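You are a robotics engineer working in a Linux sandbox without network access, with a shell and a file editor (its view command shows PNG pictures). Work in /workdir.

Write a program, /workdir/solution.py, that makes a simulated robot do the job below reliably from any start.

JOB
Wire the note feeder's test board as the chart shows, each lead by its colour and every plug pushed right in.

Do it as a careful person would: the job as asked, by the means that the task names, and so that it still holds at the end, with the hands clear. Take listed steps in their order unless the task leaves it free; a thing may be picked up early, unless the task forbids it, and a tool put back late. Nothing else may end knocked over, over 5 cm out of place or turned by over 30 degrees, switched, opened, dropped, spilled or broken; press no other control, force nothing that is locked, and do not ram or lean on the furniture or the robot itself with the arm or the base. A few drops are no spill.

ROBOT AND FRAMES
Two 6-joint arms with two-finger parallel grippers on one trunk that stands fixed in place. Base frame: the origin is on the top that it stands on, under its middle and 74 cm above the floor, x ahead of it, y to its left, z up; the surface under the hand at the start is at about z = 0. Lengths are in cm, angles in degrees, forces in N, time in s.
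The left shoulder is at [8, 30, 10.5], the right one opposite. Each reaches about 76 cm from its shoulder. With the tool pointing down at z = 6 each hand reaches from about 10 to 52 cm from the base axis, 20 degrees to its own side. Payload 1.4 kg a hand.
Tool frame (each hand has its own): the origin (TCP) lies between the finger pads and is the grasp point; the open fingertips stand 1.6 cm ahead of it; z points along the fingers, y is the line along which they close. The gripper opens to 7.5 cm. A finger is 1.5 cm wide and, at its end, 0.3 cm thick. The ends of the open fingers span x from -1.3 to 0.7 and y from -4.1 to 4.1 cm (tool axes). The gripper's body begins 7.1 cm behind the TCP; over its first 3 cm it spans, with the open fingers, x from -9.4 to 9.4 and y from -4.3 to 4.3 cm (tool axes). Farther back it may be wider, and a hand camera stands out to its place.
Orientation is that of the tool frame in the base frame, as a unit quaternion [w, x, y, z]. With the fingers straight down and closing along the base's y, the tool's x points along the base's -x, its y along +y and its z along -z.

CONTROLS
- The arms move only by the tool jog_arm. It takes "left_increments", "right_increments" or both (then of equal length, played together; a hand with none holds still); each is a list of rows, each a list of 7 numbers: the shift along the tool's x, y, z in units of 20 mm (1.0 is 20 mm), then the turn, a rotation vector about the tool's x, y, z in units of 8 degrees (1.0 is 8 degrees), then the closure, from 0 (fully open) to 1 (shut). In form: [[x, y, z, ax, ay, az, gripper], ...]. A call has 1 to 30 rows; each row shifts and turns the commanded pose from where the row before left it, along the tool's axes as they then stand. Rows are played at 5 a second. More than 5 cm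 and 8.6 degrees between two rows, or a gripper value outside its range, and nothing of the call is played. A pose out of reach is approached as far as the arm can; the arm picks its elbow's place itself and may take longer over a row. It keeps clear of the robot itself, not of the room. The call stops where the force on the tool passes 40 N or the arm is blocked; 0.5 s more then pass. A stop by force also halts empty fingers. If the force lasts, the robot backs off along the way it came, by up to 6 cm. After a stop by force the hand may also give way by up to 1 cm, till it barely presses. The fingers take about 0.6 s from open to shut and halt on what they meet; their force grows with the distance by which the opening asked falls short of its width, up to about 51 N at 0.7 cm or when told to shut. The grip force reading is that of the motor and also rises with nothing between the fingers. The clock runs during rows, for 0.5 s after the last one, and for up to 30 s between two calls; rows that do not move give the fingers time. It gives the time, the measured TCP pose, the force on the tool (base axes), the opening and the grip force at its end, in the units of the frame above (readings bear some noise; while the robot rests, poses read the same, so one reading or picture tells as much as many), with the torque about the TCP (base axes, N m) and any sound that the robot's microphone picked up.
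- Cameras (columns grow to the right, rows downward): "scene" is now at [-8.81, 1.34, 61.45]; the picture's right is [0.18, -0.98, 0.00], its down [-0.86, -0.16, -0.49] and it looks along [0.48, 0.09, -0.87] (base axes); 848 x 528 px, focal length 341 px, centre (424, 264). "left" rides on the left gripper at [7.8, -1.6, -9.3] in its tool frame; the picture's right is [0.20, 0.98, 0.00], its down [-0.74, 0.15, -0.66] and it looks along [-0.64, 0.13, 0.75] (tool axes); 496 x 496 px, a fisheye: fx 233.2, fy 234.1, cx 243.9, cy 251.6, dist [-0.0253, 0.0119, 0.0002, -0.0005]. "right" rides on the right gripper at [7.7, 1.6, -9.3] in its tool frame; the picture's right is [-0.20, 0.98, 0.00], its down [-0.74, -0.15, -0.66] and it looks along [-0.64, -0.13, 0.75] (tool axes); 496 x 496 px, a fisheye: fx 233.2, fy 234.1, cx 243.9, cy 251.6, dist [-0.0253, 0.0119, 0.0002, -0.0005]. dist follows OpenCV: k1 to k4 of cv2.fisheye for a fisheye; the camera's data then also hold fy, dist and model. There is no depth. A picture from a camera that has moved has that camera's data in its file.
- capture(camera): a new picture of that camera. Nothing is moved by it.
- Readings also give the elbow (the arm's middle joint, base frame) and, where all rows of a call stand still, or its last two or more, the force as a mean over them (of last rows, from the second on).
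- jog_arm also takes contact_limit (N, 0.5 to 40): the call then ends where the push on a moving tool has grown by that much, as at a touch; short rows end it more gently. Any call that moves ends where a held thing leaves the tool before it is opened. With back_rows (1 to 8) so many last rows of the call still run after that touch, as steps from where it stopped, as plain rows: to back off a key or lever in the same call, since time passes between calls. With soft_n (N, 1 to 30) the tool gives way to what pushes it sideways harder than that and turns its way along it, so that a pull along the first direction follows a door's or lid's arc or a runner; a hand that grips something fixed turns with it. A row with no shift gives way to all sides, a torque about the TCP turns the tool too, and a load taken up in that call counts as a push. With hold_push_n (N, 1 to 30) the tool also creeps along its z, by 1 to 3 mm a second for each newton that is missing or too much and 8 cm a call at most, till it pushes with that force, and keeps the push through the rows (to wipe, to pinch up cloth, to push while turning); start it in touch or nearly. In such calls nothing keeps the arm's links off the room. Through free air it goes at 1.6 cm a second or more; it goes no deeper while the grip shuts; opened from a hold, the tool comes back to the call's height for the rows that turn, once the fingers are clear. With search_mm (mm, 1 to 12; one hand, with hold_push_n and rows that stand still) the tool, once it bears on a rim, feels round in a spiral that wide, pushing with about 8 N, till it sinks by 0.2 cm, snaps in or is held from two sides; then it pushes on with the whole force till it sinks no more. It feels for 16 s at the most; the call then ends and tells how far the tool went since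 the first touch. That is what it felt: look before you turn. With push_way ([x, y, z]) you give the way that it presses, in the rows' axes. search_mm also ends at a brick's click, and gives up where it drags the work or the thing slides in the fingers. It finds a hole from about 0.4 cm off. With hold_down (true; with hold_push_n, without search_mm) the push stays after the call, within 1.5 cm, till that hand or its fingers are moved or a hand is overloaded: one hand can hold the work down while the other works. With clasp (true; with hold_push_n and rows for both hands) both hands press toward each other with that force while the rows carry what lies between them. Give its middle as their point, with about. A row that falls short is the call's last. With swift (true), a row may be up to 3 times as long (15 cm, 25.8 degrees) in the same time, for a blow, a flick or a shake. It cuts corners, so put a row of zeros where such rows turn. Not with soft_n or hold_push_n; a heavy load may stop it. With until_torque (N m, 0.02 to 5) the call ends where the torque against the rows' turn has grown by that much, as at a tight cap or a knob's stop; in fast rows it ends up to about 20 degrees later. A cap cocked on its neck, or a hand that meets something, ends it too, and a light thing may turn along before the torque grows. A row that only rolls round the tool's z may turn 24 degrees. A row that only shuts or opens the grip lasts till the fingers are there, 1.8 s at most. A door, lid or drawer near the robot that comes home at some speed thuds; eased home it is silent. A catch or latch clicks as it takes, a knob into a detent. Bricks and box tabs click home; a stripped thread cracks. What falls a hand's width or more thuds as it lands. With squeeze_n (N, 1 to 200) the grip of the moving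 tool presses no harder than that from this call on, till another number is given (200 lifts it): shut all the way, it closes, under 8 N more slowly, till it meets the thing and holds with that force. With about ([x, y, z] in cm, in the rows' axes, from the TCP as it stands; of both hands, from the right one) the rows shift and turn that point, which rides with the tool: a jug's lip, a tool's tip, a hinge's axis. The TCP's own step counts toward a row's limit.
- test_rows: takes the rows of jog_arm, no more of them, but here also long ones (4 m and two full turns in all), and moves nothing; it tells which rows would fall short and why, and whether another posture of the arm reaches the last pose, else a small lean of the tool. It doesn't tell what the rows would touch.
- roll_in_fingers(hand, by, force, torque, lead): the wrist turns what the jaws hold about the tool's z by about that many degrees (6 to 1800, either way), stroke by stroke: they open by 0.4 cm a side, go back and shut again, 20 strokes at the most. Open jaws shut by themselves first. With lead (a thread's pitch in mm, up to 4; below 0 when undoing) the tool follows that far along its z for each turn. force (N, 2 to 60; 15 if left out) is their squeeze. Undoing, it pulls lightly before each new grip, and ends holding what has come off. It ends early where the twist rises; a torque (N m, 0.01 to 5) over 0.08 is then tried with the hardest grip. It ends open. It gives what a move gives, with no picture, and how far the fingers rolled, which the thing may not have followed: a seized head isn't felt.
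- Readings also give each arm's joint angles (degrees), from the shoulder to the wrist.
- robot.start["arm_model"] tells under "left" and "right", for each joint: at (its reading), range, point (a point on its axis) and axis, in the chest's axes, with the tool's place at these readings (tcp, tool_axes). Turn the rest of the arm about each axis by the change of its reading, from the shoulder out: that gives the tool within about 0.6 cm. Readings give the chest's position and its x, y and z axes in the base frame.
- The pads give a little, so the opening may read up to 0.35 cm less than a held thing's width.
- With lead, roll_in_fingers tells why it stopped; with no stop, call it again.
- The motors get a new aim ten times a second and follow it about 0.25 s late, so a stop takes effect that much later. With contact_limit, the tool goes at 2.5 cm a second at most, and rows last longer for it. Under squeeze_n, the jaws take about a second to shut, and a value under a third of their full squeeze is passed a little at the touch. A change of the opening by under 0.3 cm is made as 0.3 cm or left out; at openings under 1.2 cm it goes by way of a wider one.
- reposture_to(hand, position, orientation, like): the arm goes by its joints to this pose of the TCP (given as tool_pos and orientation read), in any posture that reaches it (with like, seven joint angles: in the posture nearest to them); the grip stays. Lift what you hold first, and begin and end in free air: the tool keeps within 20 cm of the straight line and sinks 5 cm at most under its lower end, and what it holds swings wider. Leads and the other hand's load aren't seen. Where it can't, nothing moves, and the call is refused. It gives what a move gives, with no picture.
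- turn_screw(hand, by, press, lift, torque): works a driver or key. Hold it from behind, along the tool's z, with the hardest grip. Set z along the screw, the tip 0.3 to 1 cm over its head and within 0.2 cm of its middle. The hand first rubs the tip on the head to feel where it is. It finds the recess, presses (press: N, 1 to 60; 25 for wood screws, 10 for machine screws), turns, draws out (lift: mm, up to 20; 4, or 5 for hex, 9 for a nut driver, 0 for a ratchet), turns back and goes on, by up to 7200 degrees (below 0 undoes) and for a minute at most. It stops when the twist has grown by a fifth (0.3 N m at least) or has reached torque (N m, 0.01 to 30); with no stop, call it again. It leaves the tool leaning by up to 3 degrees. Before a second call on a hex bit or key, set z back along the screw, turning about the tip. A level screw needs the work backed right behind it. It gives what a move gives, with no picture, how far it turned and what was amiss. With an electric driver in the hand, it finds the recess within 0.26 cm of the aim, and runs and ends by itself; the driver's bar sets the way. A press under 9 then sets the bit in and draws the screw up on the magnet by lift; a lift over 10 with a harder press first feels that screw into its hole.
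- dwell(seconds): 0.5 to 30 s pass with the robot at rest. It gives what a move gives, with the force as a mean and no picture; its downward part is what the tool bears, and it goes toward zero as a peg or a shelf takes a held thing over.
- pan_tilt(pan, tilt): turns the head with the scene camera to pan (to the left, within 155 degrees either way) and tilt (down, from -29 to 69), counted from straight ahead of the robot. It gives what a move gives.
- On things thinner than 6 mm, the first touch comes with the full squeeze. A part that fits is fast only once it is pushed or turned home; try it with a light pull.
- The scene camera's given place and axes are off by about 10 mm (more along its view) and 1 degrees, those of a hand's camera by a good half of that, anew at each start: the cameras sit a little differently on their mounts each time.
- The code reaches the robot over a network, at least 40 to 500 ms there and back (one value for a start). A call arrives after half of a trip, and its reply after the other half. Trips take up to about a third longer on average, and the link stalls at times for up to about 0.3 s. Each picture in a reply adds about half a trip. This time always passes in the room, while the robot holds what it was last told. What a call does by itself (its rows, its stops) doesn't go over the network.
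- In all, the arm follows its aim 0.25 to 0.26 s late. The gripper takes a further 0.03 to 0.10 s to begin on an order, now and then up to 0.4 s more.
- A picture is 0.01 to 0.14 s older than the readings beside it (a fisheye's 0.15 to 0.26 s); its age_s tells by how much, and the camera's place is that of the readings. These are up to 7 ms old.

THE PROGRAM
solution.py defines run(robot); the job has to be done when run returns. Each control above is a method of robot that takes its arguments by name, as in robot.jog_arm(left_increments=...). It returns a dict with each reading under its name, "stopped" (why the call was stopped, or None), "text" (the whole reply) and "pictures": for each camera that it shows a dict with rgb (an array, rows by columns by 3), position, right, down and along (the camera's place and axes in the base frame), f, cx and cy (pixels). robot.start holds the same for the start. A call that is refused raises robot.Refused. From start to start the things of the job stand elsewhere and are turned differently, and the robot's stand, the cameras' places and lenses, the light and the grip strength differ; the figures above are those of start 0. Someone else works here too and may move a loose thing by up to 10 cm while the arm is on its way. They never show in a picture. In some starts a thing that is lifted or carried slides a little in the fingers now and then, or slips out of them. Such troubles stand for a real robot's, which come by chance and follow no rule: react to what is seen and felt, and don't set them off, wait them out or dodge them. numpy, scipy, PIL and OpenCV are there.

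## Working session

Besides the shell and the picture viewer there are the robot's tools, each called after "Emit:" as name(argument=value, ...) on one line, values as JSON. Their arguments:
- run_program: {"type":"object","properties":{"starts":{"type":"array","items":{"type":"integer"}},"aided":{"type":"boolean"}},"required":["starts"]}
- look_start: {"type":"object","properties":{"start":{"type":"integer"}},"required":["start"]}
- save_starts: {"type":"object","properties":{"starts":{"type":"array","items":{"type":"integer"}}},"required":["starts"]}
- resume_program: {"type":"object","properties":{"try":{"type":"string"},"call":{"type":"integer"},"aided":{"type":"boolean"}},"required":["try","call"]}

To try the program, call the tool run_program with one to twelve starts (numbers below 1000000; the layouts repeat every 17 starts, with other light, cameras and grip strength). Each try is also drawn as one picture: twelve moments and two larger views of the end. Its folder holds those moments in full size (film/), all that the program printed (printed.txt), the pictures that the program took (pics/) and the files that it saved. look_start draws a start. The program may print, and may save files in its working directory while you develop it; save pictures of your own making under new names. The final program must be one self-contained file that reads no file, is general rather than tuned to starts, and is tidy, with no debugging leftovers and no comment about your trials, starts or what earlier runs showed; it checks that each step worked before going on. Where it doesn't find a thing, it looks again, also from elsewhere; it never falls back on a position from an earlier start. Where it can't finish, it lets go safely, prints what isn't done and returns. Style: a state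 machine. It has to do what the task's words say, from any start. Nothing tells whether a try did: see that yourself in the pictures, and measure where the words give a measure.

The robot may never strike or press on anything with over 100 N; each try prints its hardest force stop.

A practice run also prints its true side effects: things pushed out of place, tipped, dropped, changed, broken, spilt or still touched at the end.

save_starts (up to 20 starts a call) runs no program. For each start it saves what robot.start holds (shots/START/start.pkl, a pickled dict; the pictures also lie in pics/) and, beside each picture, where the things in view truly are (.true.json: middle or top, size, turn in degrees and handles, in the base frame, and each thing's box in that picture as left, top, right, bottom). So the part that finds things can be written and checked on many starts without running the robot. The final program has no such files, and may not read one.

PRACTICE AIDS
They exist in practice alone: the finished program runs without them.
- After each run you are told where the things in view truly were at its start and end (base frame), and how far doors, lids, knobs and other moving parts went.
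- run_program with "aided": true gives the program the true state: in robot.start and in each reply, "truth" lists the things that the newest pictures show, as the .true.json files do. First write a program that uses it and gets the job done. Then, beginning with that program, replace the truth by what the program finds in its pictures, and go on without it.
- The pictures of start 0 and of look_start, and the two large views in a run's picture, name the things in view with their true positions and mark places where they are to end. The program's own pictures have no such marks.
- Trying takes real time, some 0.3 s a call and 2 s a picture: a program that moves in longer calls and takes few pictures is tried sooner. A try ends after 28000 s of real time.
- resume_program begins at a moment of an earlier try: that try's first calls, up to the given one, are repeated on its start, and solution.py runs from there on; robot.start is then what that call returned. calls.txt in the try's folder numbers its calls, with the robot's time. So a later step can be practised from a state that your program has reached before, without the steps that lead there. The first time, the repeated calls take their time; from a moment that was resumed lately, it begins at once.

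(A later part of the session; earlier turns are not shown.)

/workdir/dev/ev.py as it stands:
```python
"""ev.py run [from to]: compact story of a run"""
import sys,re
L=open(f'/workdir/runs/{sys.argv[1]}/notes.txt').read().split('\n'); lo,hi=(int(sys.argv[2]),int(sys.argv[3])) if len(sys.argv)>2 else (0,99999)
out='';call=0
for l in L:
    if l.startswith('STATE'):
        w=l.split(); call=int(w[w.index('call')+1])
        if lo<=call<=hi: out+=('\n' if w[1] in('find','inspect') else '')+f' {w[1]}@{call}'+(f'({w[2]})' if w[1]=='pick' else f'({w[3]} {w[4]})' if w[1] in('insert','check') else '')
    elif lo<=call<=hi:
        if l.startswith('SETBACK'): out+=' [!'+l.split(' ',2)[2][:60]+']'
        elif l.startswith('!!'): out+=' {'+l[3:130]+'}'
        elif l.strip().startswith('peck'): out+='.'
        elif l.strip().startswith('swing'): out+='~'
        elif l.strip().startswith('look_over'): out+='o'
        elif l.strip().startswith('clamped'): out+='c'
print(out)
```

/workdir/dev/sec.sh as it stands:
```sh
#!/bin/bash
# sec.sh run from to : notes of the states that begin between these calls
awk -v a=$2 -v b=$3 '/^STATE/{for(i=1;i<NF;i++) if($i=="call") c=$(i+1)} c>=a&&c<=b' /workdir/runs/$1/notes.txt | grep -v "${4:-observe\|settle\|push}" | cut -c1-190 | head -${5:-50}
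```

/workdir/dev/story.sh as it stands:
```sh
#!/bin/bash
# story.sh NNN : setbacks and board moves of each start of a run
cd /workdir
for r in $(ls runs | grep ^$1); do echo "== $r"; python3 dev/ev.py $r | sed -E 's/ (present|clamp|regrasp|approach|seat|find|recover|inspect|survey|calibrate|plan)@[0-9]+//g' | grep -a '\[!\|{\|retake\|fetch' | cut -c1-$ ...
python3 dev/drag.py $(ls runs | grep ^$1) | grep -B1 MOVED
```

Emit:
run_program(starts=[204,205,206,207,208,209,210,211,212,213,215,217], aided=true)

```text
start 204: the program ran to its end; ended at 1824 s after 940 calls; force stops 0; side effects: none; picture: runs/036_start204/film.png
truly, at the start (base frame, cm): red lead middle [20.0, -0.1, 0.3]; red plug middle [28.6, 4.3, 0.6], turned 99.0 degrees; red plug middle [29.8, 0.5, 0.6], turned 79.0 degrees; yellow lead middle [24.0, -5.8, 0.3]; yellow plug middle [33.4, -3.3, 0.6], turned 76.0 degrees; yellow plug middle [33.5, -7.3, 0.6], turned -80.0 degrees; blue lead middle [38.6, 50.1, 0.3]; blue plug middle [38.3, 59.9, 0.6], turned 156.0 degrees; blue plug middle [42.3, 59.1, 0.6], turned -2.0 degrees; black lead middle [18.3, -19.7, 0.3]; black plug middle [25.5, -13.2, 0.6], turned 109.0 degrees; black plug middle [27.6, -16.6, 0.6], turned -48.0 degrees; wiring chart middle [54.0, 24.4, 13.3], turned -91.0 degrees; test board middle [24.2, 28.9, 3.0], turned -91.0 degrees
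truly, at the end (base frame, cm): red lead middle [28.1, 36.7, 12.1]; red plug middle [27.5, 39.8, 5.8], turned -15.0 degrees; red plug middle [21.5, 40.0, 5.8], turned -65.0 degrees; yellow lead middle [25.9, 29.3, 8.7]; yellow plug middle [21.1, 22.0, 5.8], turned 43.0 degrees; yellow plug middle [21.4, 36.0, 5.8], turned -48.0 degrees; blue lead middle [25.4, 20.7, 12.9]; blue plug middle [27.0, 17.9, 5.8], turned -11.0 degrees; blue plug middle [21.0, 18.0, 5.8], turned -97.0 degrees; black lead middle [30.8, 27.7, 9.2]; black plug middle [27.4, 35.8, 5.8], turned 50.0 degrees; black plug middle [27.1, 21.9, 5.8], turned -156.0 degrees; test board middle [24.2, 28.9, 3.0], turned -91.0 degrees; yellow t-shirt middle [41.6, 82.8, 3.2], its own corners (two of the hem, then the upper outer ends) [[42.0, 74.9, 0.1], [41.2, 82.1, 0.1], [51.4, 87.7, 0.1], [33.9, 77.3, 0.1]], the middle of its top edge [43.8, 91.2, 0.5], 20% lying open; wiring chart middle [54.0, 24.4, 13.3], turned -91.0 degrees
All eight plugs are in.

start 205: the program ran to its end; ended at 1568 s after 807 calls; force stops 3, the hardest at 40 N; side effects: none; picture: runs/036_start205/film.png
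truly, at the start (base frame, cm): red lead middle [26.6, 7.7, 0.3]; red plug middle [36.5, 8.8, 0.6], turned 70.0 degrees; red plug middle [35.7, 5.9, 0.6], turned 29.0 degrees; yellow lead middle [28.1, -0.2, 0.3]; yellow plug middle [37.8, 1.1, 0.6], turned 85.0 degrees; yellow plug middle [37.5, -2.9, 0.6], turned -79.0 degrees; blue lead middle [30.8, 51.6, 0.3]; blue plug middle [33.5, 61.1, 0.6], turned 76.0 degrees; blue plug middle [37.0, 59.3, 0.6], turned 112.0 degrees; black lead middle [37.5, 2.2, 0.3]; black plug middle [47.4, 2.8, 0.6], turned 72.0 degrees; black plug middle [46.7, -1.1, 0.6], turned 48.0 degrees; test board middle [29.1, 31.9, 3.1], turned -103.0 degrees; wiring chart middle [59.2, 28.7, 13.3], turned -88.0 degrees
truly, at the end (base frame, cm): red lead middle [36.0, 40.0, 11.4]; red plug middle [28.6, 43.3, 5.8], turned -3.0 degrees; red plug middle [34.5, 42.0, 5.8], turned -30.0 degrees; yellow lead middle [29.9, 32.0, 12.8]; yellow plug middle [24.8, 25.7, 5.8], turned 75.0 degrees; yellow plug middle [27.8, 39.4, 5.8], turned -29.0 degrees; blue lead middle [26.6, 24.3, 11.6]; blue plug middle [29.8, 20.5, 5.8], turned 8.0 degrees; blue plug middle [23.9, 21.8, 5.8], turned -38.0 degrees; black lead middle [31.2, 32.1, 13.7]; black plug middle [30.6, 24.5, 5.8], turned 95.0 degrees; black plug middle [33.6, 38.1, 5.8], turned 48.0 degrees; test board middle [29.2, 31.9, 3.0], turned -102.0 degrees; wiring chart middle [59.2, 28.7, 13.3], turned -88.0 degrees; yellow t-shirt middle [46.6, 87.8, 3.2], its own corners (two of the hem, then the upper outer ends) [[47.0, 79.9, 0.1], [46.2, 87.1, 0.1], [56.4, 92.7, 0.1], [38.9, 82.3, 0.1]], the middle of its top edge [48.8, 96.2, 0.5], 20% lying open
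All eight plugs are in.

start 206: the program ran to its end; ended at 1455 s after 761 calls; force stops 0; side effects: none; picture: runs/036_start206/film.png
truly, at the start (base frame, cm): red lead middle [29.1, 7.1, 0.3]; red plug middle [38.8, 8.1, 0.6], turned 73.0 degrees; red plug middle [38.3, 4.1, 0.6], turned -85.0 degrees; yellow lead middle [27.2, -2.1, 0.3]; yellow plug middle [36.6, 0.6, 0.6], turned 83.0 degrees; yellow plug middle [36.9, -3.4, 0.6], turned -74.0 degrees; blue lead middle [41.1, 59.9, 0.3]; blue plug middle [43.9, 69.3, 0.6], turned 140.0 degrees; blue plug middle [47.4, 67.3, 0.6], turned -17.0 degrees; black lead middle [28.2, -12.6, 0.3]; black plug middle [37.1, -8.5, 0.6], turned 92.0 degrees; black plug middle [38.0, -12.4, 0.6], turned -65.0 degrees; test board middle [30.6, 32.2, 3.0], turned -97.0 degrees; wiring chart middle [59.9, 34.1, 13.3], turned -84.0 degrees
truly, at the end (base frame, cm): red lead middle [36.7, 41.3, 11.7]; red plug middle [29.0, 43.5, 5.8], turned -2.0 degrees; red plug middle [34.9, 42.7, 5.8], turned -28.0 degrees; yellow lead middle [29.4, 32.6, 14.3]; yellow plug middle [26.8, 25.6, 5.8], turned 73.0 degrees; yellow plug middle [28.5, 39.5, 5.8], turned 53.0 degrees; blue lead middle [29.0, 23.9, 12.1]; blue plug middle [32.3, 20.9, 5.8], turned -36.0 degrees; blue plug middle [26.3, 21.6, 5.8], turned -93.0 degrees; black lead middle [32.1, 32.4, 13.9]; black plug middle [32.7, 24.9, 5.8], turned 83.0 degrees; black plug middle [34.4, 38.7, 5.8], turned 67.0 degrees; test board middle [30.6, 32.2, 3.0], turned -97.0 degrees; wiring chart middle [59.9, 34.1, 13.3], turned -84.0 degrees; yellow t-shirt middle [46.6, 87.8, 3.2], its own corners (two of the hem, then the upper outer ends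) [[47.0, 79.9, 0.1], [46.2, 87.1, 0.1], [56.4, 92.7, 0.1], [38.9, 82.3, 0.1]], the middle of its top edge [48.8, 96.2, 0.5], 20% lying open
All eight plugs are in.

start 207: the program ran to its end; ended at 1361 s after 833 calls; force stops 1, the hardest at 46 N; side effects: none; picture: runs/036_start207/film.png
truly, at the start (base frame, cm): red lead middle [26.6, 5.8, 0.3]; red plug middle [35.9, 8.9, 0.6], turned 85.0 degrees; red plug middle [36.4, 4.9, 0.6], turned -79.0 degrees; yellow lead middle [26.8, 0.5, 0.3]; yellow plug middle [36.6, 1.0, 0.6], turned 78.0 degrees; yellow plug middle [35.9, -3.0, 0.6], turned -90.0 degrees; blue lead middle [40.7, 55.1, 0.3]; blue plug middle [41.2, 64.9, 0.6], turned 158.0 degrees; blue plug middle [45.1, 63.9, 0.6], turned 3.0 degrees; black lead middle [38.0, -10.7, 0.3]; black plug middle [44.7, -3.6, 0.6], turned 114.0 degrees; black plug middle [47.0, -6.8, 0.6], turned -43.0 degrees; test board middle [30.9, 32.2, 3.1], turned -88.0 degrees; wiring chart middle [61.3, 26.3, 13.3], turned -90.0 degrees
truly, at the end (base frame, cm): red lead middle [35.1, 43.3, 10.5]; red plug middle [33.5, 43.3, 5.8], turned -14.0 degrees; red plug middle [27.5, 43.1, 5.8], turned -27.0 degrees; yellow lead middle [27.1, 33.2, 14.2]; yellow plug middle [28.2, 25.1, 5.8], turned 70.0 degrees; yellow plug middle [27.7, 39.1, 5.8], turned 61.0 degrees; blue lead middle [30.8, 23.4, 12.6]; blue plug middle [34.3, 21.3, 5.8], turned -3.0 degrees; blue plug middle [28.3, 21.1, 5.8], turned -111.0 degrees; black lead middle [32.3, 31.6, 13.2]; black plug middle [34.2, 25.3, 5.8], turned 85.0 degrees; black plug middle [33.7, 39.3, 5.8], turned 70.0 degrees; test board middle [30.9, 32.2, 3.0], turned -88.0 degrees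; yellow t-shirt middle [46.6, 87.8, 3.2], its own corners (two of the hem, then the upper outer ends) [[47.0, 79.9, 0.1], [46.2, 87.1, 0.1], [56.4, 92.7, 0.1], [38.9, 82.3, 0.1]], the middle of its top edge [48.8, 96.2, 0.5], 20% lying open
All eight plugs are in.

start 208: the program ran to its end; ended at 1485 s after 893 calls; force stops 1, the hardest at 40 N; side effects: none; picture: runs/036_start208/film.png
truly, at the start (base frame, cm): red lead middle [26.3, 6.3, 0.3]; red plug middle [36.0, 7.5, 0.6], turned 74.0 degrees; red plug middle [35.7, 3.5, 0.6], turned -84.0 degrees; yellow lead middle [28.2, -1.7, 0.3]; yellow plug middle [37.7, 0.5, 0.6], turned 80.0 degrees; yellow plug middle [37.8, -3.5, 0.6], turned -78.0 degrees; blue lead middle [48.4, 62.1, 0.3]; blue plug middle [41.4, 68.9, 0.6], turned -157.0 degrees; blue plug middle [44.7, 71.1, 0.6], turned 46.0 degrees; black lead middle [34.5, -10.3, 0.3]; black plug middle [43.8, -7.3, 0.6], turned 85.0 degrees; black plug middle [44.2, -11.3, 0.6], turned -72.0 degrees; test board middle [31.4, 31.5, 3.0], turned -97.0 degrees; wiring chart middle [59.5, 27.5, 13.3], turned -84.0 degrees
truly, at the end (base frame, cm): red lead middle [36.1, 45.0, 12.1]; red plug middle [29.8, 42.8, 5.8], turned 17.0 degrees; red plug middle [35.7, 42.0, 5.8], turned -16.0 degrees; yellow lead middle [32.2, 32.7, 12.3]; yellow plug middle [29.3, 38.8, 5.8], turned 67.0 degrees; yellow plug middle [27.6, 24.9, 5.8], turned 8.0 degrees; blue lead middle [30.0, 23.8, 11.2]; blue plug middle [33.1, 20.2, 5.8], turned -1.0 degrees; blue plug middle [27.1, 20.9, 5.8], turned -83.0 degrees; black lead middle [31.0, 32.2, 10.3]; black plug middle [33.6, 24.2, 5.8], turned 81.0 degrees; black plug middle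 [35.3, 38.1, 5.8], turned 148.0 degrees; test board middle [31.4, 31.5, 3.0], turned -97.0 degrees; wiring chart middle [59.5, 27.5, 13.3], turned -84.0 degrees; yellow t-shirt middle [46.6, 87.8, 3.2], its own corners (two of the hem, then the upper outer ends) [[47.0, 79.9, 0.1], [46.2, 87.1, 0.1], [56.4, 92.7, 0.1], [38.9, 82.3, 0.1]], the middle of its top edge [48.8, 96.2, 0.5], 20% lying open
All eight plugs are in.

start 209: the program ran to its end; ended at 1353 s after 855 calls; force stops 1, the hardest at 42 N; side effects: none; picture: runs/036_start209/film.png
truly, at the start (base frame, cm): red lead middle [23.9, 8.1, 0.3]; red plug middle [33.6, 7.9, 0.6], turned 66.0 degrees; red plug middle [32.7, 4.0, 0.6], turned -92.0 degrees; yellow lead middle [22.9, -1.4, 0.3]; yellow plug middle [32.5, 0.5, 0.6], turned 80.0 degrees; yellow plug middle [32.5, -3.5, 0.6], turned -88.0 degrees; blue lead middle [38.8, 49.7, 0.3]; blue plug middle [34.4, 58.5, 0.6], turned 175.0 degrees; blue plug middle [38.3, 59.3, 0.6], turned 19.0 degrees; black lead middle [22.3, -6.4, 0.3]; black plug middle [31.3, -10.0, 0.6], turned 52.0 degrees; black plug middle [29.1, -13.4, 0.6], turned -109.0 degrees; wiring chart middle [53.9, 30.0, 13.3], turned -95.0 degrees; test board middle [24.9, 32.5, 3.1], turned -94.0 degrees
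truly, at the end (base frame, cm): red lead middle [27.2, 43.0, 9.9]; red plug middle [19.3, 44.5, 5.8], turned 27.0 degrees; red plug middle [25.2, 44.9, 5.8], turned -14.0 degrees; yellow lead middle [24.3, 34.1, 10.8]; yellow plug middle [19.5, 40.5, 5.8], turned 147.0 degrees; yellow plug middle [20.4, 26.6, 5.8], turned -104.0 degrees; blue lead middle [26.8, 22.5, 7.0]; blue plug middle [26.6, 22.9, 5.8], turned 51.0 degrees; blue plug middle [20.6, 22.6, 5.8], turned -42.0 degrees; black lead middle [22.5, 34.4, 11.5]; black plug middle [26.3, 26.9, 5.8], turned 87.0 degrees; black plug middle [25.5, 40.9, 5.8], turned 108.0 degrees; test board middle [22.9, 33.7, 3.0], turned -87.0 degrees; wiring chart middle [53.9, 30.0, 13.3], turned -95.0 degrees; yellow t-shirt middle [41.6, 87.8, 3.2], its own corners (two of the hem, then the upper outer ends) [[42.0, 79.9, 0.1], [41.2, 87.1, 0.1], [51.4, 92.7, 0.1], [33.9, 82.3, 0.1]], the middle of its top edge [43.8, 96.2, 0.5], 20% lying open
All eight plugs are in.

start 210: the program ran to its end; ended at 1332 s after 790 calls; force stops 0; side effects: none; picture: runs/036_start210/film.png
truly, at the start (base frame, cm): red lead middle [28.3, 4.3, 0.3]; red plug middle [37.1, 8.5, 0.6], turned 94.0 degrees; red plug middle [38.1, 4.6, 0.6], turned -64.0 degrees; yellow lead middle [29.9, -2.0, 0.3]; yellow plug middle [39.2, 0.8, 0.6], turned 84.0 degrees; yellow plug middle [39.5, -3.2, 0.6], turned -75.0 degrees; blue lead middle [40.2, 61.8, 0.3]; blue plug middle [37.6, 71.2, 0.6], turned 173.0 degrees; blue plug middle [41.6, 71.4, 0.6], turned 15.0 degrees; black lead middle [26.6, -9.7, 0.3]; black plug middle [36.2, -8.3, 0.6], turned 76.0 degrees; black plug middle [36.0, -12.3, 0.6],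 turned -83.0 degrees; test board middle [30.5, 31.1, 3.0], turned -85.0 degrees; wiring chart middle [60.2, 29.9, 13.3], turned -85.0 degrees
truly, at the end (base frame, cm): red lead middle [32.7, 44.2, 13.1]; red plug middle [26.4, 41.8, 5.8], turned 28.0 degrees; red plug middle [32.4, 42.3, 5.8], turned -12.0 degrees; yellow lead middle [28.7, 31.2, 14.6]; yellow plug middle [28.1, 23.8, 5.8], turned 78.0 degrees; yellow plug middle [26.8, 37.8, 5.8], turned 57.0 degrees; blue lead middle [31.4, 22.0, 12.3]; blue plug middle [34.5, 20.4, 5.8], turned 8.0 degrees; blue plug middle [28.5, 19.9, 5.8], turned -91.0 degrees; black lead middle [31.8, 30.8, 13.4]; black plug middle [34.1, 24.4, 5.8], turned 77.0 degrees; black plug middle [32.8, 38.3, 5.8], turned 92.0 degrees; test board middle [30.5, 31.1, 3.0], turned -85.0 degrees; yellow t-shirt middle [46.6, 87.8, 3.2], its own corners (two of the hem, then the upper outer ends) [[47.0, 79.9, 0.1], [46.2, 87.1, 0.1], [56.4, 92.7, 0.1], [38.9, 82.3, 0.1]], the middle of its top edge [48.8, 96.2, 0.5], 20% lying open; wiring chart middle [60.2, 29.9, 13.3], turned -85.0 degrees
All eight plugs are in.

start 211: the program ran to its end; ended at 3317 s after 1918 calls; force stops 5, the hardest at 40 N; side effects: none; picture: runs/036_start211/film.png
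truly, at the start (base frame, cm): red lead middle [26.0, 5.7, 0.4]; red plug middle [34.8, 10.0, 0.6], turned 92.0 degrees; red plug middle [35.7, 6.1, 0.6], turned -73.0 degrees; yellow lead middle [26.2, 0.6, 0.3]; yellow plug middle [36.0, 1.0, 0.6], turned 76.0 degrees; yellow plug middle [35.3, -2.9, 0.6], turned -89.0 degrees; blue lead middle [41.8, 48.2, 0.3]; blue plug middle [37.0, 56.7, 0.6], turned 2.0 degrees; blue plug middle [40.8, 58.0, 0.6], turned 156.0 degrees; black lead middle [37.3, -11.8, 0.3]; black plug middle [46.6, -8.9, 0.6], turned 84.0 degrees; black plug middle [47.0, -12.9, 0.6], turned -73.0 degrees; test board middle [32.3, 32.4, 3.1], turned -97.0 degrees; wiring chart middle [61.0, 30.3, 13.3], turned -91.0 degrees
truly, at the end (base frame, cm): red lead middle [31.6, 54.7, 11.5]; red plug middle [24.4, 53.0, 5.8], turned 112.0 degrees; red plug middle [30.3, 54.0, 5.8], turned 176.0 degrees; yellow lead middle [31.7, 42.3, 7.2]; yellow plug middle [27.6, 35.3, 5.8], turned 77.0 degrees; yellow plug middle [25.2, 49.0, 5.8], turned 65.0 degrees; blue lead middle [33.8, 30.1, 5.9]; blue plug middle [28.3, 31.3, 5.8], turned 130.0 degrees; blue plug middle [34.3, 32.4, 5.8], turned 103.0 degrees; black lead middle [36.7, 45.2, 8.5]; black plug middle [33.6, 36.4, 5.8], turned 113.0 degrees; black plug middle [31.1, 50.1, 5.8], turned 80.0 degrees; test board middle [29.3, 42.7, 3.0], turned -80.0 degrees; yellow t-shirt middle [46.6, 87.8, 3.2], its own corners (two of the hem, then the upper outer ends) [[47.0, 79.9, 0.1], [46.2, 87.1, 0.1], [56.4, 92.7, 0.1], [38.9, 82.3, 0.1]], the middle of its top edge [48.8, 96.2, 0.5], 20% lying open
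Not done: no plug was seen right in at MOTOR -, SWITCH IN, SWITCH OUT, BUTTON IN.

start 212: the program ran to its end; ended at 1297 s after 773 calls; force stops 0; side effects: none; picture: runs/036_start212/film.png
truly, at the start (base frame, cm): red lead middle [27.9, 5.3, 0.3]; red plug middle [37.5, 7.3, 0.6], turned 79.0 degrees; red plug middle [37.5, 3.3, 0.6], turned -81.0 degrees; yellow lead middle [28.0, -1.2, 0.3]; yellow plug middle [37.7, 2.0, 0.6], turned 86.0 degrees; yellow plug middle [37.5, -3.5, 0.6], turned -146.0 degrees; blue lead middle [47.9, 60.0, 0.3]; blue plug middle [43.2, 68.5, 0.6], turned -174.0 degrees; blue plug middle [47.1, 69.7, 0.6], turned 29.0 degrees; black lead middle [38.8, -3.4, 0.3]; black plug middle [48.5, -5.5, 0.6], turned 61.0 degrees; black plug middle [46.8, -9.1, 0.6], turned -61.0 degrees; test board middle [33.0, 29.2, 3.0], turned -96.0 degrees; wiring chart middle [59.5, 28.0, 13.3], turned -92.0 degrees
truly, at the end (base frame, cm): red lead middle [38.2, 42.1, 12.5]; red plug middle [31.3, 40.5, 5.8], turned 34.0 degrees; red plug middle [37.2, 39.8, 5.8], turned -9.0 degrees; yellow lead middle [31.0, 29.5, 14.3]; yellow plug middle [30.8, 36.5, 5.8], turned -140.0 degrees; yellow plug middle [29.3, 22.6, 5.8], turned -96.0 degrees; blue lead middle [31.8, 21.1, 11.9]; blue plug middle [34.8, 17.9, 5.8], turned -2.0 degrees; blue plug middle [28.9, 18.6, 5.8], turned -114.0 degrees; black lead middle [34.1, 29.5, 13.9]; black plug middle [35.3, 21.9, 5.8], turned 84.0 degrees; black plug middle [36.8, 35.8, 5.8], turned 66.0 degrees; test board middle [33.1, 29.2, 3.0], turned -96.0 degrees; yellow t-shirt middle [46.6, 87.8, 3.2], its own corners (two of the hem, then the upper outer ends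) [[47.0, 79.9, 0.1], [46.2, 87.1, 0.1], [56.4, 92.7, 0.1], [38.9, 82.3, 0.1]], the middle of its top edge [48.8, 96.2, 0.5], 20% lying open; wiring chart middle [59.5, 28.0, 13.3], turned -92.0 degrees
All eight plugs are in.

start 213: the program ran to its end; ended at 1330 s after 844 calls; force stops 0; side effects: none; picture: runs/036_start213/film.png
truly, at the start (base frame, cm): red lead middle [28.0, 6.3, 0.3]; red plug middle [37.4, 8.8, 0.6], turned 82.0 degrees; red plug middle [37.6, 4.8, 0.6], turned -76.0 degrees; yellow lead middle [28.7, -0.8, 0.3]; yellow plug middle [38.2, 1.4, 0.6], turned 80.0 degrees; yellow plug middle [38.2, -2.6, 0.6], turned -78.0 degrees; blue lead middle [48.7, 60.8, 0.3]; blue plug middle [41.9, 67.7, 0.6], turned -158.0 degrees; blue plug middle [45.2, 69.9, 0.6], turned 44.0 degrees; black lead middle [38.4, -8.4, 0.3]; black plug middle [47.7, -5.6, 0.6], turned 84.0 degrees; black plug middle [48.0, -9.5, 0.6], turned -74.0 degrees; test board middle [30.5, 30.3, 3.0], turned -94.0 degrees; wiring chart middle [61.4, 28.0, 13.3], turned -91.0 degrees
truly, at the end (base frame, cm): red lead middle [34.6, 43.8, 12.7]; red plug middle [28.3, 41.5, 5.8], turned 27.0 degrees; red plug middle [34.3, 41.0, 5.8], turned -21.0 degrees; yellow lead middle [28.5, 30.7, 14.4]; yellow plug middle [27.0, 23.6, 5.8], turned 78.0 degrees; yellow plug middle [28.0, 37.5, 5.8], turned 46.0 degrees; blue lead middle [29.8, 21.9, 12.1]; blue plug middle [32.7, 19.1, 5.8], turned -29.0 degrees; blue plug middle [26.7, 19.6, 5.8], turned -111.0 degrees; black lead middle [32.5, 29.9, 14.1]; black plug middle [33.0, 23.1, 5.8], turned 75.0 degrees; black plug middle [34.0, 37.0, 5.8], turned 54.0 degrees; test board middle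 [30.5, 30.3, 3.0], turned -94.0 degrees; yellow t-shirt middle [46.6, 87.8, 3.2], its own corners (two of the hem, then the upper outer ends) [[47.0, 79.9, 0.1], [46.2, 87.1, 0.1], [56.4, 92.7, 0.1], [38.9, 82.3, 0.1]], the middle of its top edge [48.8, 96.2, 0.5], 20% lying open
All eight plugs are in.

start 215: the program ran to its end; ended at 1250 s after 756 calls; force stops 0; side effects: none; picture: runs/036_start215/film.png
truly, at the start (base frame, cm): red lead middle [20.0, -0.7, 0.3]; red plug middle [28.6, 3.8, 0.6], turned 95.0 degrees; red plug middle [29.7, 0.0, 0.6], turned -63.0 degrees; yellow lead middle [22.0, -7.2, 0.3]; yellow plug middle [31.3, -4.3, 0.6], turned 85.0 degrees; yellow plug middle [31.7, -8.2, 0.6], turned -73.0 degrees; blue lead middle [40.1, 44.3, 0.3]; blue plug middle [36.7, 53.5, 0.6], turned 159.0 degrees; blue plug middle [40.7, 54.0, 0.6], turned 14.0 degrees; black lead middle [25.0, -15.3, 0.3]; black plug middle [34.1, -11.8, 0.6], turned 88.0 degrees; black plug middle [34.7, -15.8, 0.6], turned -69.0 degrees; test board middle [29.9, 26.6, 3.0], turned -78.0 degrees; wiring chart middle [55.3, 25.3, 13.3], turned -89.0 degrees
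truly, at the end (base frame, cm): red lead middle [32.3, 35.2, 11.4]; red plug middle [24.8, 36.7, 5.8], turned 16.0 degrees; red plug middle [30.7, 38.0, 5.8], turned -9.0 degrees; yellow lead middle [28.9, 26.5, 14.4]; yellow plug middle [28.4, 19.1, 5.8], turned 62.0 degrees; yellow plug middle [25.6, 32.8, 5.8], turned 58.0 degrees; blue lead middle [31.6, 18.1, 12.1]; blue plug middle [35.1, 16.4, 5.8], turned 8.0 degrees; blue plug middle [29.2, 15.2, 5.8], turned -91.0 degrees; black lead middle [37.3, 28.6, 11.8]; black plug middle [31.5, 34.0, 5.8], turned 66.0 degrees; black plug middle [34.3, 20.3, 5.8], turned -53.0 degrees; test board middle [29.9, 26.6, 3.0], turned -78.0 degrees; yellow t-shirt middle [41.6, 82.8, 3.2], its own corners (two of the hem, then the upper outer ends) [[42.0, 74.9, 0.1], [41.2, 82.1, 0.1], [51.4, 87.7, 0.1], [33.9, 77.3, 0.1]], the middle of its top edge [43.8, 91.2, 0.5], 20% lying open; wiring chart middle [55.3, 25.3, 13.3], turned -89.0 degrees
All eight plugs are in.

start 217: the program ran to its end; ended at 1455 s after 767 calls; force stops 0; side effects: none; picture: runs/036_start217/film.png
truly, at the start (base frame, cm): red lead middle [29.0, 6.6, 0.3]; red plug middle [38.4, 9.0, 0.6], turned 82.0 degrees; red plug middle [38.7, 5.0, 0.6], turned -69.0 degrees; yellow lead middle [27.3, 0.4, 0.3]; yellow plug middle [37.1, 1.4, 0.6], turned -27.0 degrees; yellow plug middle [36.6, -2.6, 0.6], turned -117.0 degrees; blue lead middle [36.8, 62.3, 0.3]; blue plug middle [36.3, 72.0, 0.6], turned 160.0 degrees; blue plug middle [40.3, 71.4, 0.6], turned 2.0 degrees; black lead middle [39.4, -3.6, 0.3]; black plug middle [49.1, -3.7, 0.6], turned 62.0 degrees; black plug middle [48.2, -7.6, 0.6], turned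 -87.0 degrees; test board middle [33.8, 31.6, 3.0], turned -76.0 degrees; wiring chart middle [60.9, 33.2, 13.3], turned -91.0 degrees
truly, at the end (base frame, cm): red lead middle [34.5, 43.4, 13.7]; red plug middle [28.2, 41.6, 5.8], turned 35.0 degrees; red plug middle [34.0, 43.0, 5.8], turned 3.0 degrees; yellow lead middle [29.5, 29.5, 13.0]; yellow plug middle [29.2, 37.7, 5.8], turned 65.0 degrees; yellow plug middle [32.6, 24.1, 5.8], turned -113.0 degrees; blue lead middle [35.0, 23.1, 12.4]; blue plug middle [39.4, 21.7, 5.8], turned 5.0 degrees; blue plug middle [33.5, 20.3, 5.8], turned -89.0 degrees; black lead middle [36.3, 32.2, 14.4]; black plug middle [38.4, 25.6, 5.8], turned 92.0 degrees; black plug middle [35.0, 39.1, 5.8], turned 63.0 degrees; test board middle [33.8, 31.6, 3.0], turned -76.0 degrees; yellow t-shirt middle [46.6, 87.8, 3.2], its own corners (two of the hem, then the upper outer ends) [[47.0, 79.9, 0.1], [46.2, 87.1, 0.1], [56.4, 92.7, 0.1], [38.9, 82.3, 0.1]], the middle of its top edge [48.8, 96.2, 0.5], 20% lying open; wiring chart middle [60.9, 33.2, 13.3], turned -91.0 degrees
All eight plugs are in.
```

```bash
cd /workdir; bash dev/story.sh 036 | sed 's/{stopped[^}]*}/{F}/g; s/{reach[^}]*}/{R}/g' | cut -c1-230 | head -120
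```

```text
== 036_start204
o pick@66(black) [!the right arm cannot reach [26.1 -6.7 19.6]]c~ insert@121(BATTERY -)......... [!the pin does not enter socket BATTERY -] fetch@144
oo pick@259(black) [!the left hand shut to 0.0 cm, not on a plug's body]
oooooooooo [!no loose yellow plug is to be seen]
== 036_start205
oo pick@153(black)c insert@197(MOTOR -)... {F} {stopped stopped in row 3 (left hand): the force on the tool passed its limit at 40 N (the readings are from after the stop); t
oo pick@231(yellow)c~ insert@292(SWITCH OUT).. {R} {R} check@333(SWITCH OUT)
oo pick@341(yellow)c insert@389(BUTTON IN).. {F} check@415(BUTTON IN)
== 036_start206
== 036_start207
o pick@223(yellow)c~ insert@276(SWITCH OUT).. {F} check@303(SWITCH OUT)
oo pick@310(yellow)ccc [!the right hand does not get hold of the pin]c insert@401(BUTTON IN).. check@429(BUTTON IN)
oo pick@436(red) [!the left hand shut to 0.0 cm, not on a plug's body]
== 036_start208
o pick@68(black)c~ {F} [!the left arm was stopped on its way]~ {F} [!the left arm was stopped on i
ooo pick@409(yellow)c [!the left arm cannot reach [26.9 27.8 24. ]] insert@470(BUTTON IN).. check@498(BUTTON IN)
oo pick@589(red)c insert@640(SWITCH IN)... {F} check@681(SWITCH IN)
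o pick@686(blue)~c~ insert@753(MOTOR +).. {R} {R} check@778(MOTOR +)
== 036_start209
o pick@579(blue)~c~ insert@636(MOTOR +) [!the board has been moved]~ insert@647(MOTOR +).. check@673(MOTOR +)
oo pick@680(blue)c insert@726(BUTTON OUT).. {F} check@752(BUTTON OUT)
 check@772(SWITCH IN) retake@782 check@814(SWITCH IN)
== 036_start210
== 036_start211
o pick@67(black)c~ insert@123(BATTERY -).. {F} check@149(BATTERY -)
oo pick@156(black)ccc [!the right hand does not get hold of the pin]c insert@255(MOTOR -)... {F} {stopped stopped in row 3 (left hand): the force on the tool passed its limit
oo pick@464(red)c~ insert@519(BATTERY +).. {F} check@541(BATTERY +)
oo pick@548(red)cc insert@607(SWITCH IN).. {F} check@631(SWITCH IN)
o pick@636(blue)~c~ insert@701(MOTOR +) [!socket MOTOR + is not seen where it was]~ insert@712(MOTOR +) [!the board has been moved] fetch@717
oo pick@725(blue)ccc [!the right hand does not get hold of the pin]ccc [!the right hand does not get hold of the pin] fetch@820
 check@1025(SWITCH OUT) retake@1034 [!the left camera does not show the yellow plug where it was]
 check@1049(MOTOR -) retake@1060 check@1091(MOTOR -) retake@1102 [!the left camera does not show the black plug where it was]
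 check@1125(SWITCH OUT) retake@1134 check@1165(SWITCH OUT)
 check@1176(BUTTON OUT) retake@1187 check@1214(BUTTON OUT) retake@1225 check@1254(BUTTON OUT)
 check@1281(SWITCH IN) retake@1291 [!the left camera does not show the red plug where it was]
 check@1298(MOTOR +) retake@1309 check@1338(MOTOR +)
 check@1349(BUTTON IN) [!no plug is seen standing in socket BUTTON IN]
oooooooooooooo [!no loose yellow plug is to be seen]
oooo pick@1404(yellow) [!the left hand shut to 0.0 cm, not on a plug's body]
ooooooooooo [!no loose yellow plug is to be seen]
oooooooooo [!no loose yellow plug is to be seen]
ooooooooooo [!no loose yellow plug is to be seen]
oo pick@1502(yellow) [!the left camera does not show the yellow plug where it was]
ooooooooooooo [!no loose yellow plug is to be seen]
oooooooooo [!no loose yellow plug is to be seen]
ooooooooooo [!no loose yellow plug is to be seen]
oooooooooooo [!no loose yellow plug is to be seen]
oooooooooo [!no loose yellow plug is to be seen]
oooooooooo [!no loose yellow plug is to be seen]
oooooooooo [!no loose yellow plug is to be seen]
oooooooooooo [!no loose yellow plug is to be seen]
oooooooooo [!no loose yellow plug is to be seen]
ooooooooooo [!no loose yellow plug is to be seen]
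oooooooooo [!no loose yellow plug is to be seen]
ooooooooooo [!no loose yellow plug is to be seen]
ooo pick@1836(yellow) [!the left hand shut to 0.1 cm, not on a plug's body]
ooo pick@1855(yellow) [!the left hand shut to 0.1 cm, not on a plug's body]
oooo pick@1879(yellow) [!the left hand shut to 0.2 cm, not on a plug's body]
oooo pick@1904(yellow) [!the left hand shut to 0.1 cm, not on a plug's body]
== 036_start212
oo pick@497(red)c insert@545(SWITCH IN).. {R} {R} check@572(SWITCH IN)
== 036_start213
o pick@275(yellow) [!the right arm cannot reach [34.3 -6.4 18.3]]c~ insert@334(SWITCH OUT)... check@374(SWITCH OUT)
== 036_start215
o pick@68(black) [!the right arm cannot reach [32.4 -6.9 18.5]]c~ insert@119(BATTERY -).. check@146(BATTERY -)
== 036_start217
oo pick@477(red)c insert@524(SWITCH IN).. {R} {R} check@551(SWITCH IN)
== 036_start209
   MOVED 591 592 blue ['pick'] first [-1.9  1.2  7. ]
--
== 036_start211
   MOVED 651 652 blue ['pick'] first [-3.6  5.7 17. ]
   MOVED 652 653 blue ['present'] first [0.6 4.6 0. ]
```

```bash
cd /workdir; cat dev/drag.py | head -20; python3 dev/drag.py 036 2>&1 | head -40
```

```text
"""drag.py runs: when the board moved; with -a also the cord's azimuth range in every second-plug carry"""
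exec(open('/workdir/dev/off.py').read())
for run in [a for a in sys.argv[1:] if a[0]!='-']:
    log=pickle.load(open(f'/workdir/runs/{run}/log.pkl','rb')); S=states(run); keys=sorted(S); last=None; print('==',run); moves={}
    for i,(n,kw,r) in enumerate(log):
        t=truth(r,'board')
        if t:
            P=np.r_[t[0]['centre'][:2],t[0]['yaw']]
            if last is not None and (math.dist(P[:2],last[1][:2])>0.45 or abs(P[2]-last[1][2])>1.5):
                ks=[k for k in keys if last[0]<=k<i] or [max(k for k in keys if k<i)]
                j=pickle.loads(S[ks[0]])[1][1]; print('   MOVED',last[0],i,j['colour'],[pickle.loads(S[k])[0] for k in ks][:4],'second' if j['room'][1]['leash'] is not None else 'first',(P-last[1]).round(1))
            last=i,P
    if '-a' in sys.argv:
      for k,k2 in zip(keys,keys[1:]):
        n,j=job_at(S,k)
        if n!='approach' or j.room.leash is None or j.left.load is None: continue
        L=j.left; p,R=L.chain.forward(L.aim); g=L.load; az=[]
        for i in range(k+1,k2+1):
            for row in log[i][1].get('left_increments',[]):
                p=p+R@(2*np.array(row[:3])); R=R@turn(np.radians(8*np.array(row[3:6]))); d=R.T@(j.room.leash-p)-g.rear; az.append(math.atan2(d[1],-d@np.cross((0,1,0),g.axis)))
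Traceback (most recent call last):
  File "/workdir/dev/drag.py", line 4, in <module>
    log=pickle.load(open(f'/workdir/runs/{run}/log.pkl','rb')); S=states(run); keys=sorted(S); last=None; print('==',run); moves={}
                    ~~~~^^^^^^^^^^^^^^^^^^^^^^^^^^^^^^^^^^^^^
FileNotFoundError: [Errno 2] No such file or directory: '/workdir/runs/036/log.pkl'
```

```bash
cd /workdir; bash dev/sec.sh 036_start211 632 660 "observe\|settle" 30 | cut -c1-250; bash dev/sec.sh 036_start209 575 600 "observe\|settle" 30 | cut -c1-250; python3 dev/path.py 036_start211 636 654 1 | cut -c1-200; python3 dev/pv.py 036_start211 632-660 -m left -c 3 -s 0.9
```

```text
STATE find red SWITCH IN call 634 t 1028.2
    board 0.32 0.32 [-0.6  -0.07  0.  ]
  look_over left [39.1  57.54  0.  ] 636 {'blue': [([41.0, 58.0, 0.6], 1.9), ([37.4, 57.0, 0.6], 1.84)]}
STATE pick blue SWITCH IN call 636 t 1032.3
  pick left [37.39 56.99  0.62] [-0.27  0.96 -0.02] -1 0 170.98 cost -0.21 False
    belief left [37.33 56.97  0.61] [-0.29  0.96 -0.02] truth [ 0.15 -0.07  0.01]
    belief left [37.47 57.03  0.62] [-0.27  0.96 -0.02] truth [0.08 0.07 0.02]
    down [-0.17 -0.14 -0.13] [1.9 1.8 7.3]
    load [-1.03 -0.01  1.03] 170.93 0.0 width 1.08 quality 0.27 0.29
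  draw out 15.37
STATE present blue SWITCH IN call 652 t 1060.2
  swing [32.73 69.44  4.02] [29.62 -0.98  0.  ] [33.91  1.    0.  ]
  station [30.88  6.63 19.48] -98.62 [-0.73  0.11  0.68] [-0.42  0.04 -0.26  0.16 -0.09]
STATE clamp blue SWITCH IN call 658 t 1087.5
    load [-1.02  0.    1.03] 172.62 -0.0 width 1.08 quality 0.3 0.3
    left belief [30.87  6.8  18.93] [-0.18 -0.98  0.01] truth [-10.02   6.7    0.04]
    right belief [30.96  6.75 18.85] [-0.18 -0.98  0.02]
    right belief [30.94  6.75 18.89] [-0.18 -0.98  0.03]
    clamped 0.21 [-1.3 -0.4  0.3] [ 0.7 -1.4  1.2]
STATE find red SWITCH IN call 577 t 913.1
    board 0.33 0.31 [-1.52  0.18  0.  ]
  look_over left [36.44 58.39  0.  ] 579 {'blue': [([38.4, 58.8, 0.5], 1.9), ([34.5, 58.0, 0.5], 1.86), ([35.6, 52.3, 0.7], 1.3)]}
STATE pick blue SWITCH IN call 579 t 916.8
  pick left [34.53 58.01  0.52] [-0.19  0.98  0.07] -1 0 176.17 cost -0.32 False
    belief left [34.62 57.99  0.38] [-0.18  0.98  0.11] truth [ 0.02  0.02 -0.2 ]
    belief left [34.62 57.94  0.49] [-0.19  0.98  0.05] truth [ 0.07  0.03 -0.1 ]
    down [-0.02  0.18  0.03] [ 0.7 -0.1  2.2]
    load [-0.84 -0.01  1.08] 174.65 -0.01 width 1.1 quality 0.28 0.29
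  draw out 8.38
STATE present blue SWITCH IN call 592 t 937.8
  swing [32.75 63.92  4.9 ] [29.15 -1.86  0.  ] [33.65  6.99  0.  ]
  station [28.33  6.18 20.67] -101.54 [-0.75  0.15  0.64] [0.12 0.05 0.33 0.23 0.28]
STATE clamp blue SWITCH IN call 598 t 964.1
    load [-0.88 -0.    1.07] 175.74 -0.01 width 1.1 quality 0.34 0.34
    left belief [28.28  6.17 20.5 ] [-0.22 -0.98  0.01] truth [-1.99  1.43 -0.1 ]
    right belief [28.34  6.18 20.36] [-0.25 -0.97  0.02]
    right belief [28.34  6.12 20.37] [-0.24 -0.97  0.01]
    clamped 0.19 [2.3 1.  0.3] [ 0.6 -1.1  1.2]
pick blue leash None
637 -23,11,17/-146 -23,10,16/-140 -24,10,16/-133 -24,9,15/-127 -24,8,15/-121 -24,8,14/-115 -23,7,14/-108 -23,7,13/-102 -23,7,13/-95 -23,6,12/-88 -23,6,12/-81 -22,6,12/-73 -22,6,11/-65 -22,6,11/-57 -22
638  F [0] [[-24, 2, 1], [-26, 5, 1]] B 0.4 -0.2 0
639 -23,2,4/23 -23,2,3/23 -23,2,2/23 -23,2,2/23 -23,2,2/23 F [-1, -1, 1] [[-24, 2, 1], [-26, 5, 1]] B 0.4 -0.2 0
640 -22,3,4/23 -22,3,4/23 -22,3,4/23 F [-1, -1, -1] [[-24, 2, 1], [-26, 5, 1]] B 0.4 -0.2 0
641 -23,2,4/23 -23,2,4/23 -23,2,4/23 F [-1, 0, -1] [[-24, 2, 1], [-26, 5, 1]] B 0.4 -0.2 0
642 -23,3,4/23 -23,3,4/23 -23,3,4/23 F [0, 0, -1] [[-24, 2, 1], [-26, 5, 1]] B 0.4 -0.2 0
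643  F [0] [[-24, 2, 1], [-26, 5, 1]] B 0.4 -0.2 0
644 -23,2,3/22 -23,2,2/22 -23,2,1/21 -23,2,1/21 -23,2,1/21 F [1, -1, 1] [[-24, 2, 1], [-26, 5, 1]] B 0.4 -0.2 0
645 -23,2,3/22 -23,2,3/22 -23,2,3/22 F [-2, -3, 0] [[-24, 2, 1], [-26, 5, 1]] B 0.4 -0.2 0
646 -23,3,3/21 -23,3,3/21 -23,3,3/21 F [-2, -1, -1] [[-24, 2, 1], [-26, 5, 1]] B 0.4 -0.2 0
647 -23,2,2/22 -23,2,1/22 -23,2,0/23 -23,2,0/23 -23,2,0/23 F [2, 2, 7] [[-24, 2, 1], [-26, 5, 1]] B 0.4 -0.2 0
648 -23,2,2/22 F [2, 2, 8] [[-24, 2, 1], [-26, 5, 1]] B 0.4 -0.2 0
649 -23,3,3/22 -23,3,4/22 -22,3,6/22 -22,3,7/22 F [1, 0, -2] [[-23, 2, 3], [-26, 5, 1]] B 0.4 -0.2 0
650 -22,3,4/22 F [1, 0, -4] [[-23, 2, 3], [-26, 5, 1]] B 0.4 -0.2 0
651  F [0] [[-23, 2, 3], [-26, 5, 1]] B 0.4 -0.2 0
652 -23,2,4/22 -24,2,4/22 -25,1,4/22 -26,1,3/22 -27,0,3/21 -28,0,3/21 -28,-1,2/21 -30,-1,2/21 -31,-2,2/21 -32,-2,2/21 -33,-3,2/21 -34,-3,2/21 -35,-4,2/21 -35,-4,2/21 -35,-4,2/21 -35,-4,2/21 F [-2, -10
653 -33,-3,5/23 -34,-3,7/26 -35,-2,10/29 -36,-2,12/32 -36,-2,14/34 -37,-2,17/37 -38,-1,19/40 -38,-1,22/42 -38,-1,24/44 -38,-1,24/44 F [0, 1, -4] [[-39, -4, 21], [-21, 5, 1]] B -9.4 -4.4 16
654 -39,-2,23/45 -40,-2,25/46 -41,-1,27/47 -41,-1,29/49 -42,0,32/50 -43,0,34/51 -43,0,36/53 -43,0,39/54 -43,1,41/56 -43,1,44/57 -42,1,47/59 -42,1,49/60 -42,1,49/60 -42,1,49/60 F [1, 1, 1] [[-42, -2, 5
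[633, 636, 638, 643, 651, 660]
```

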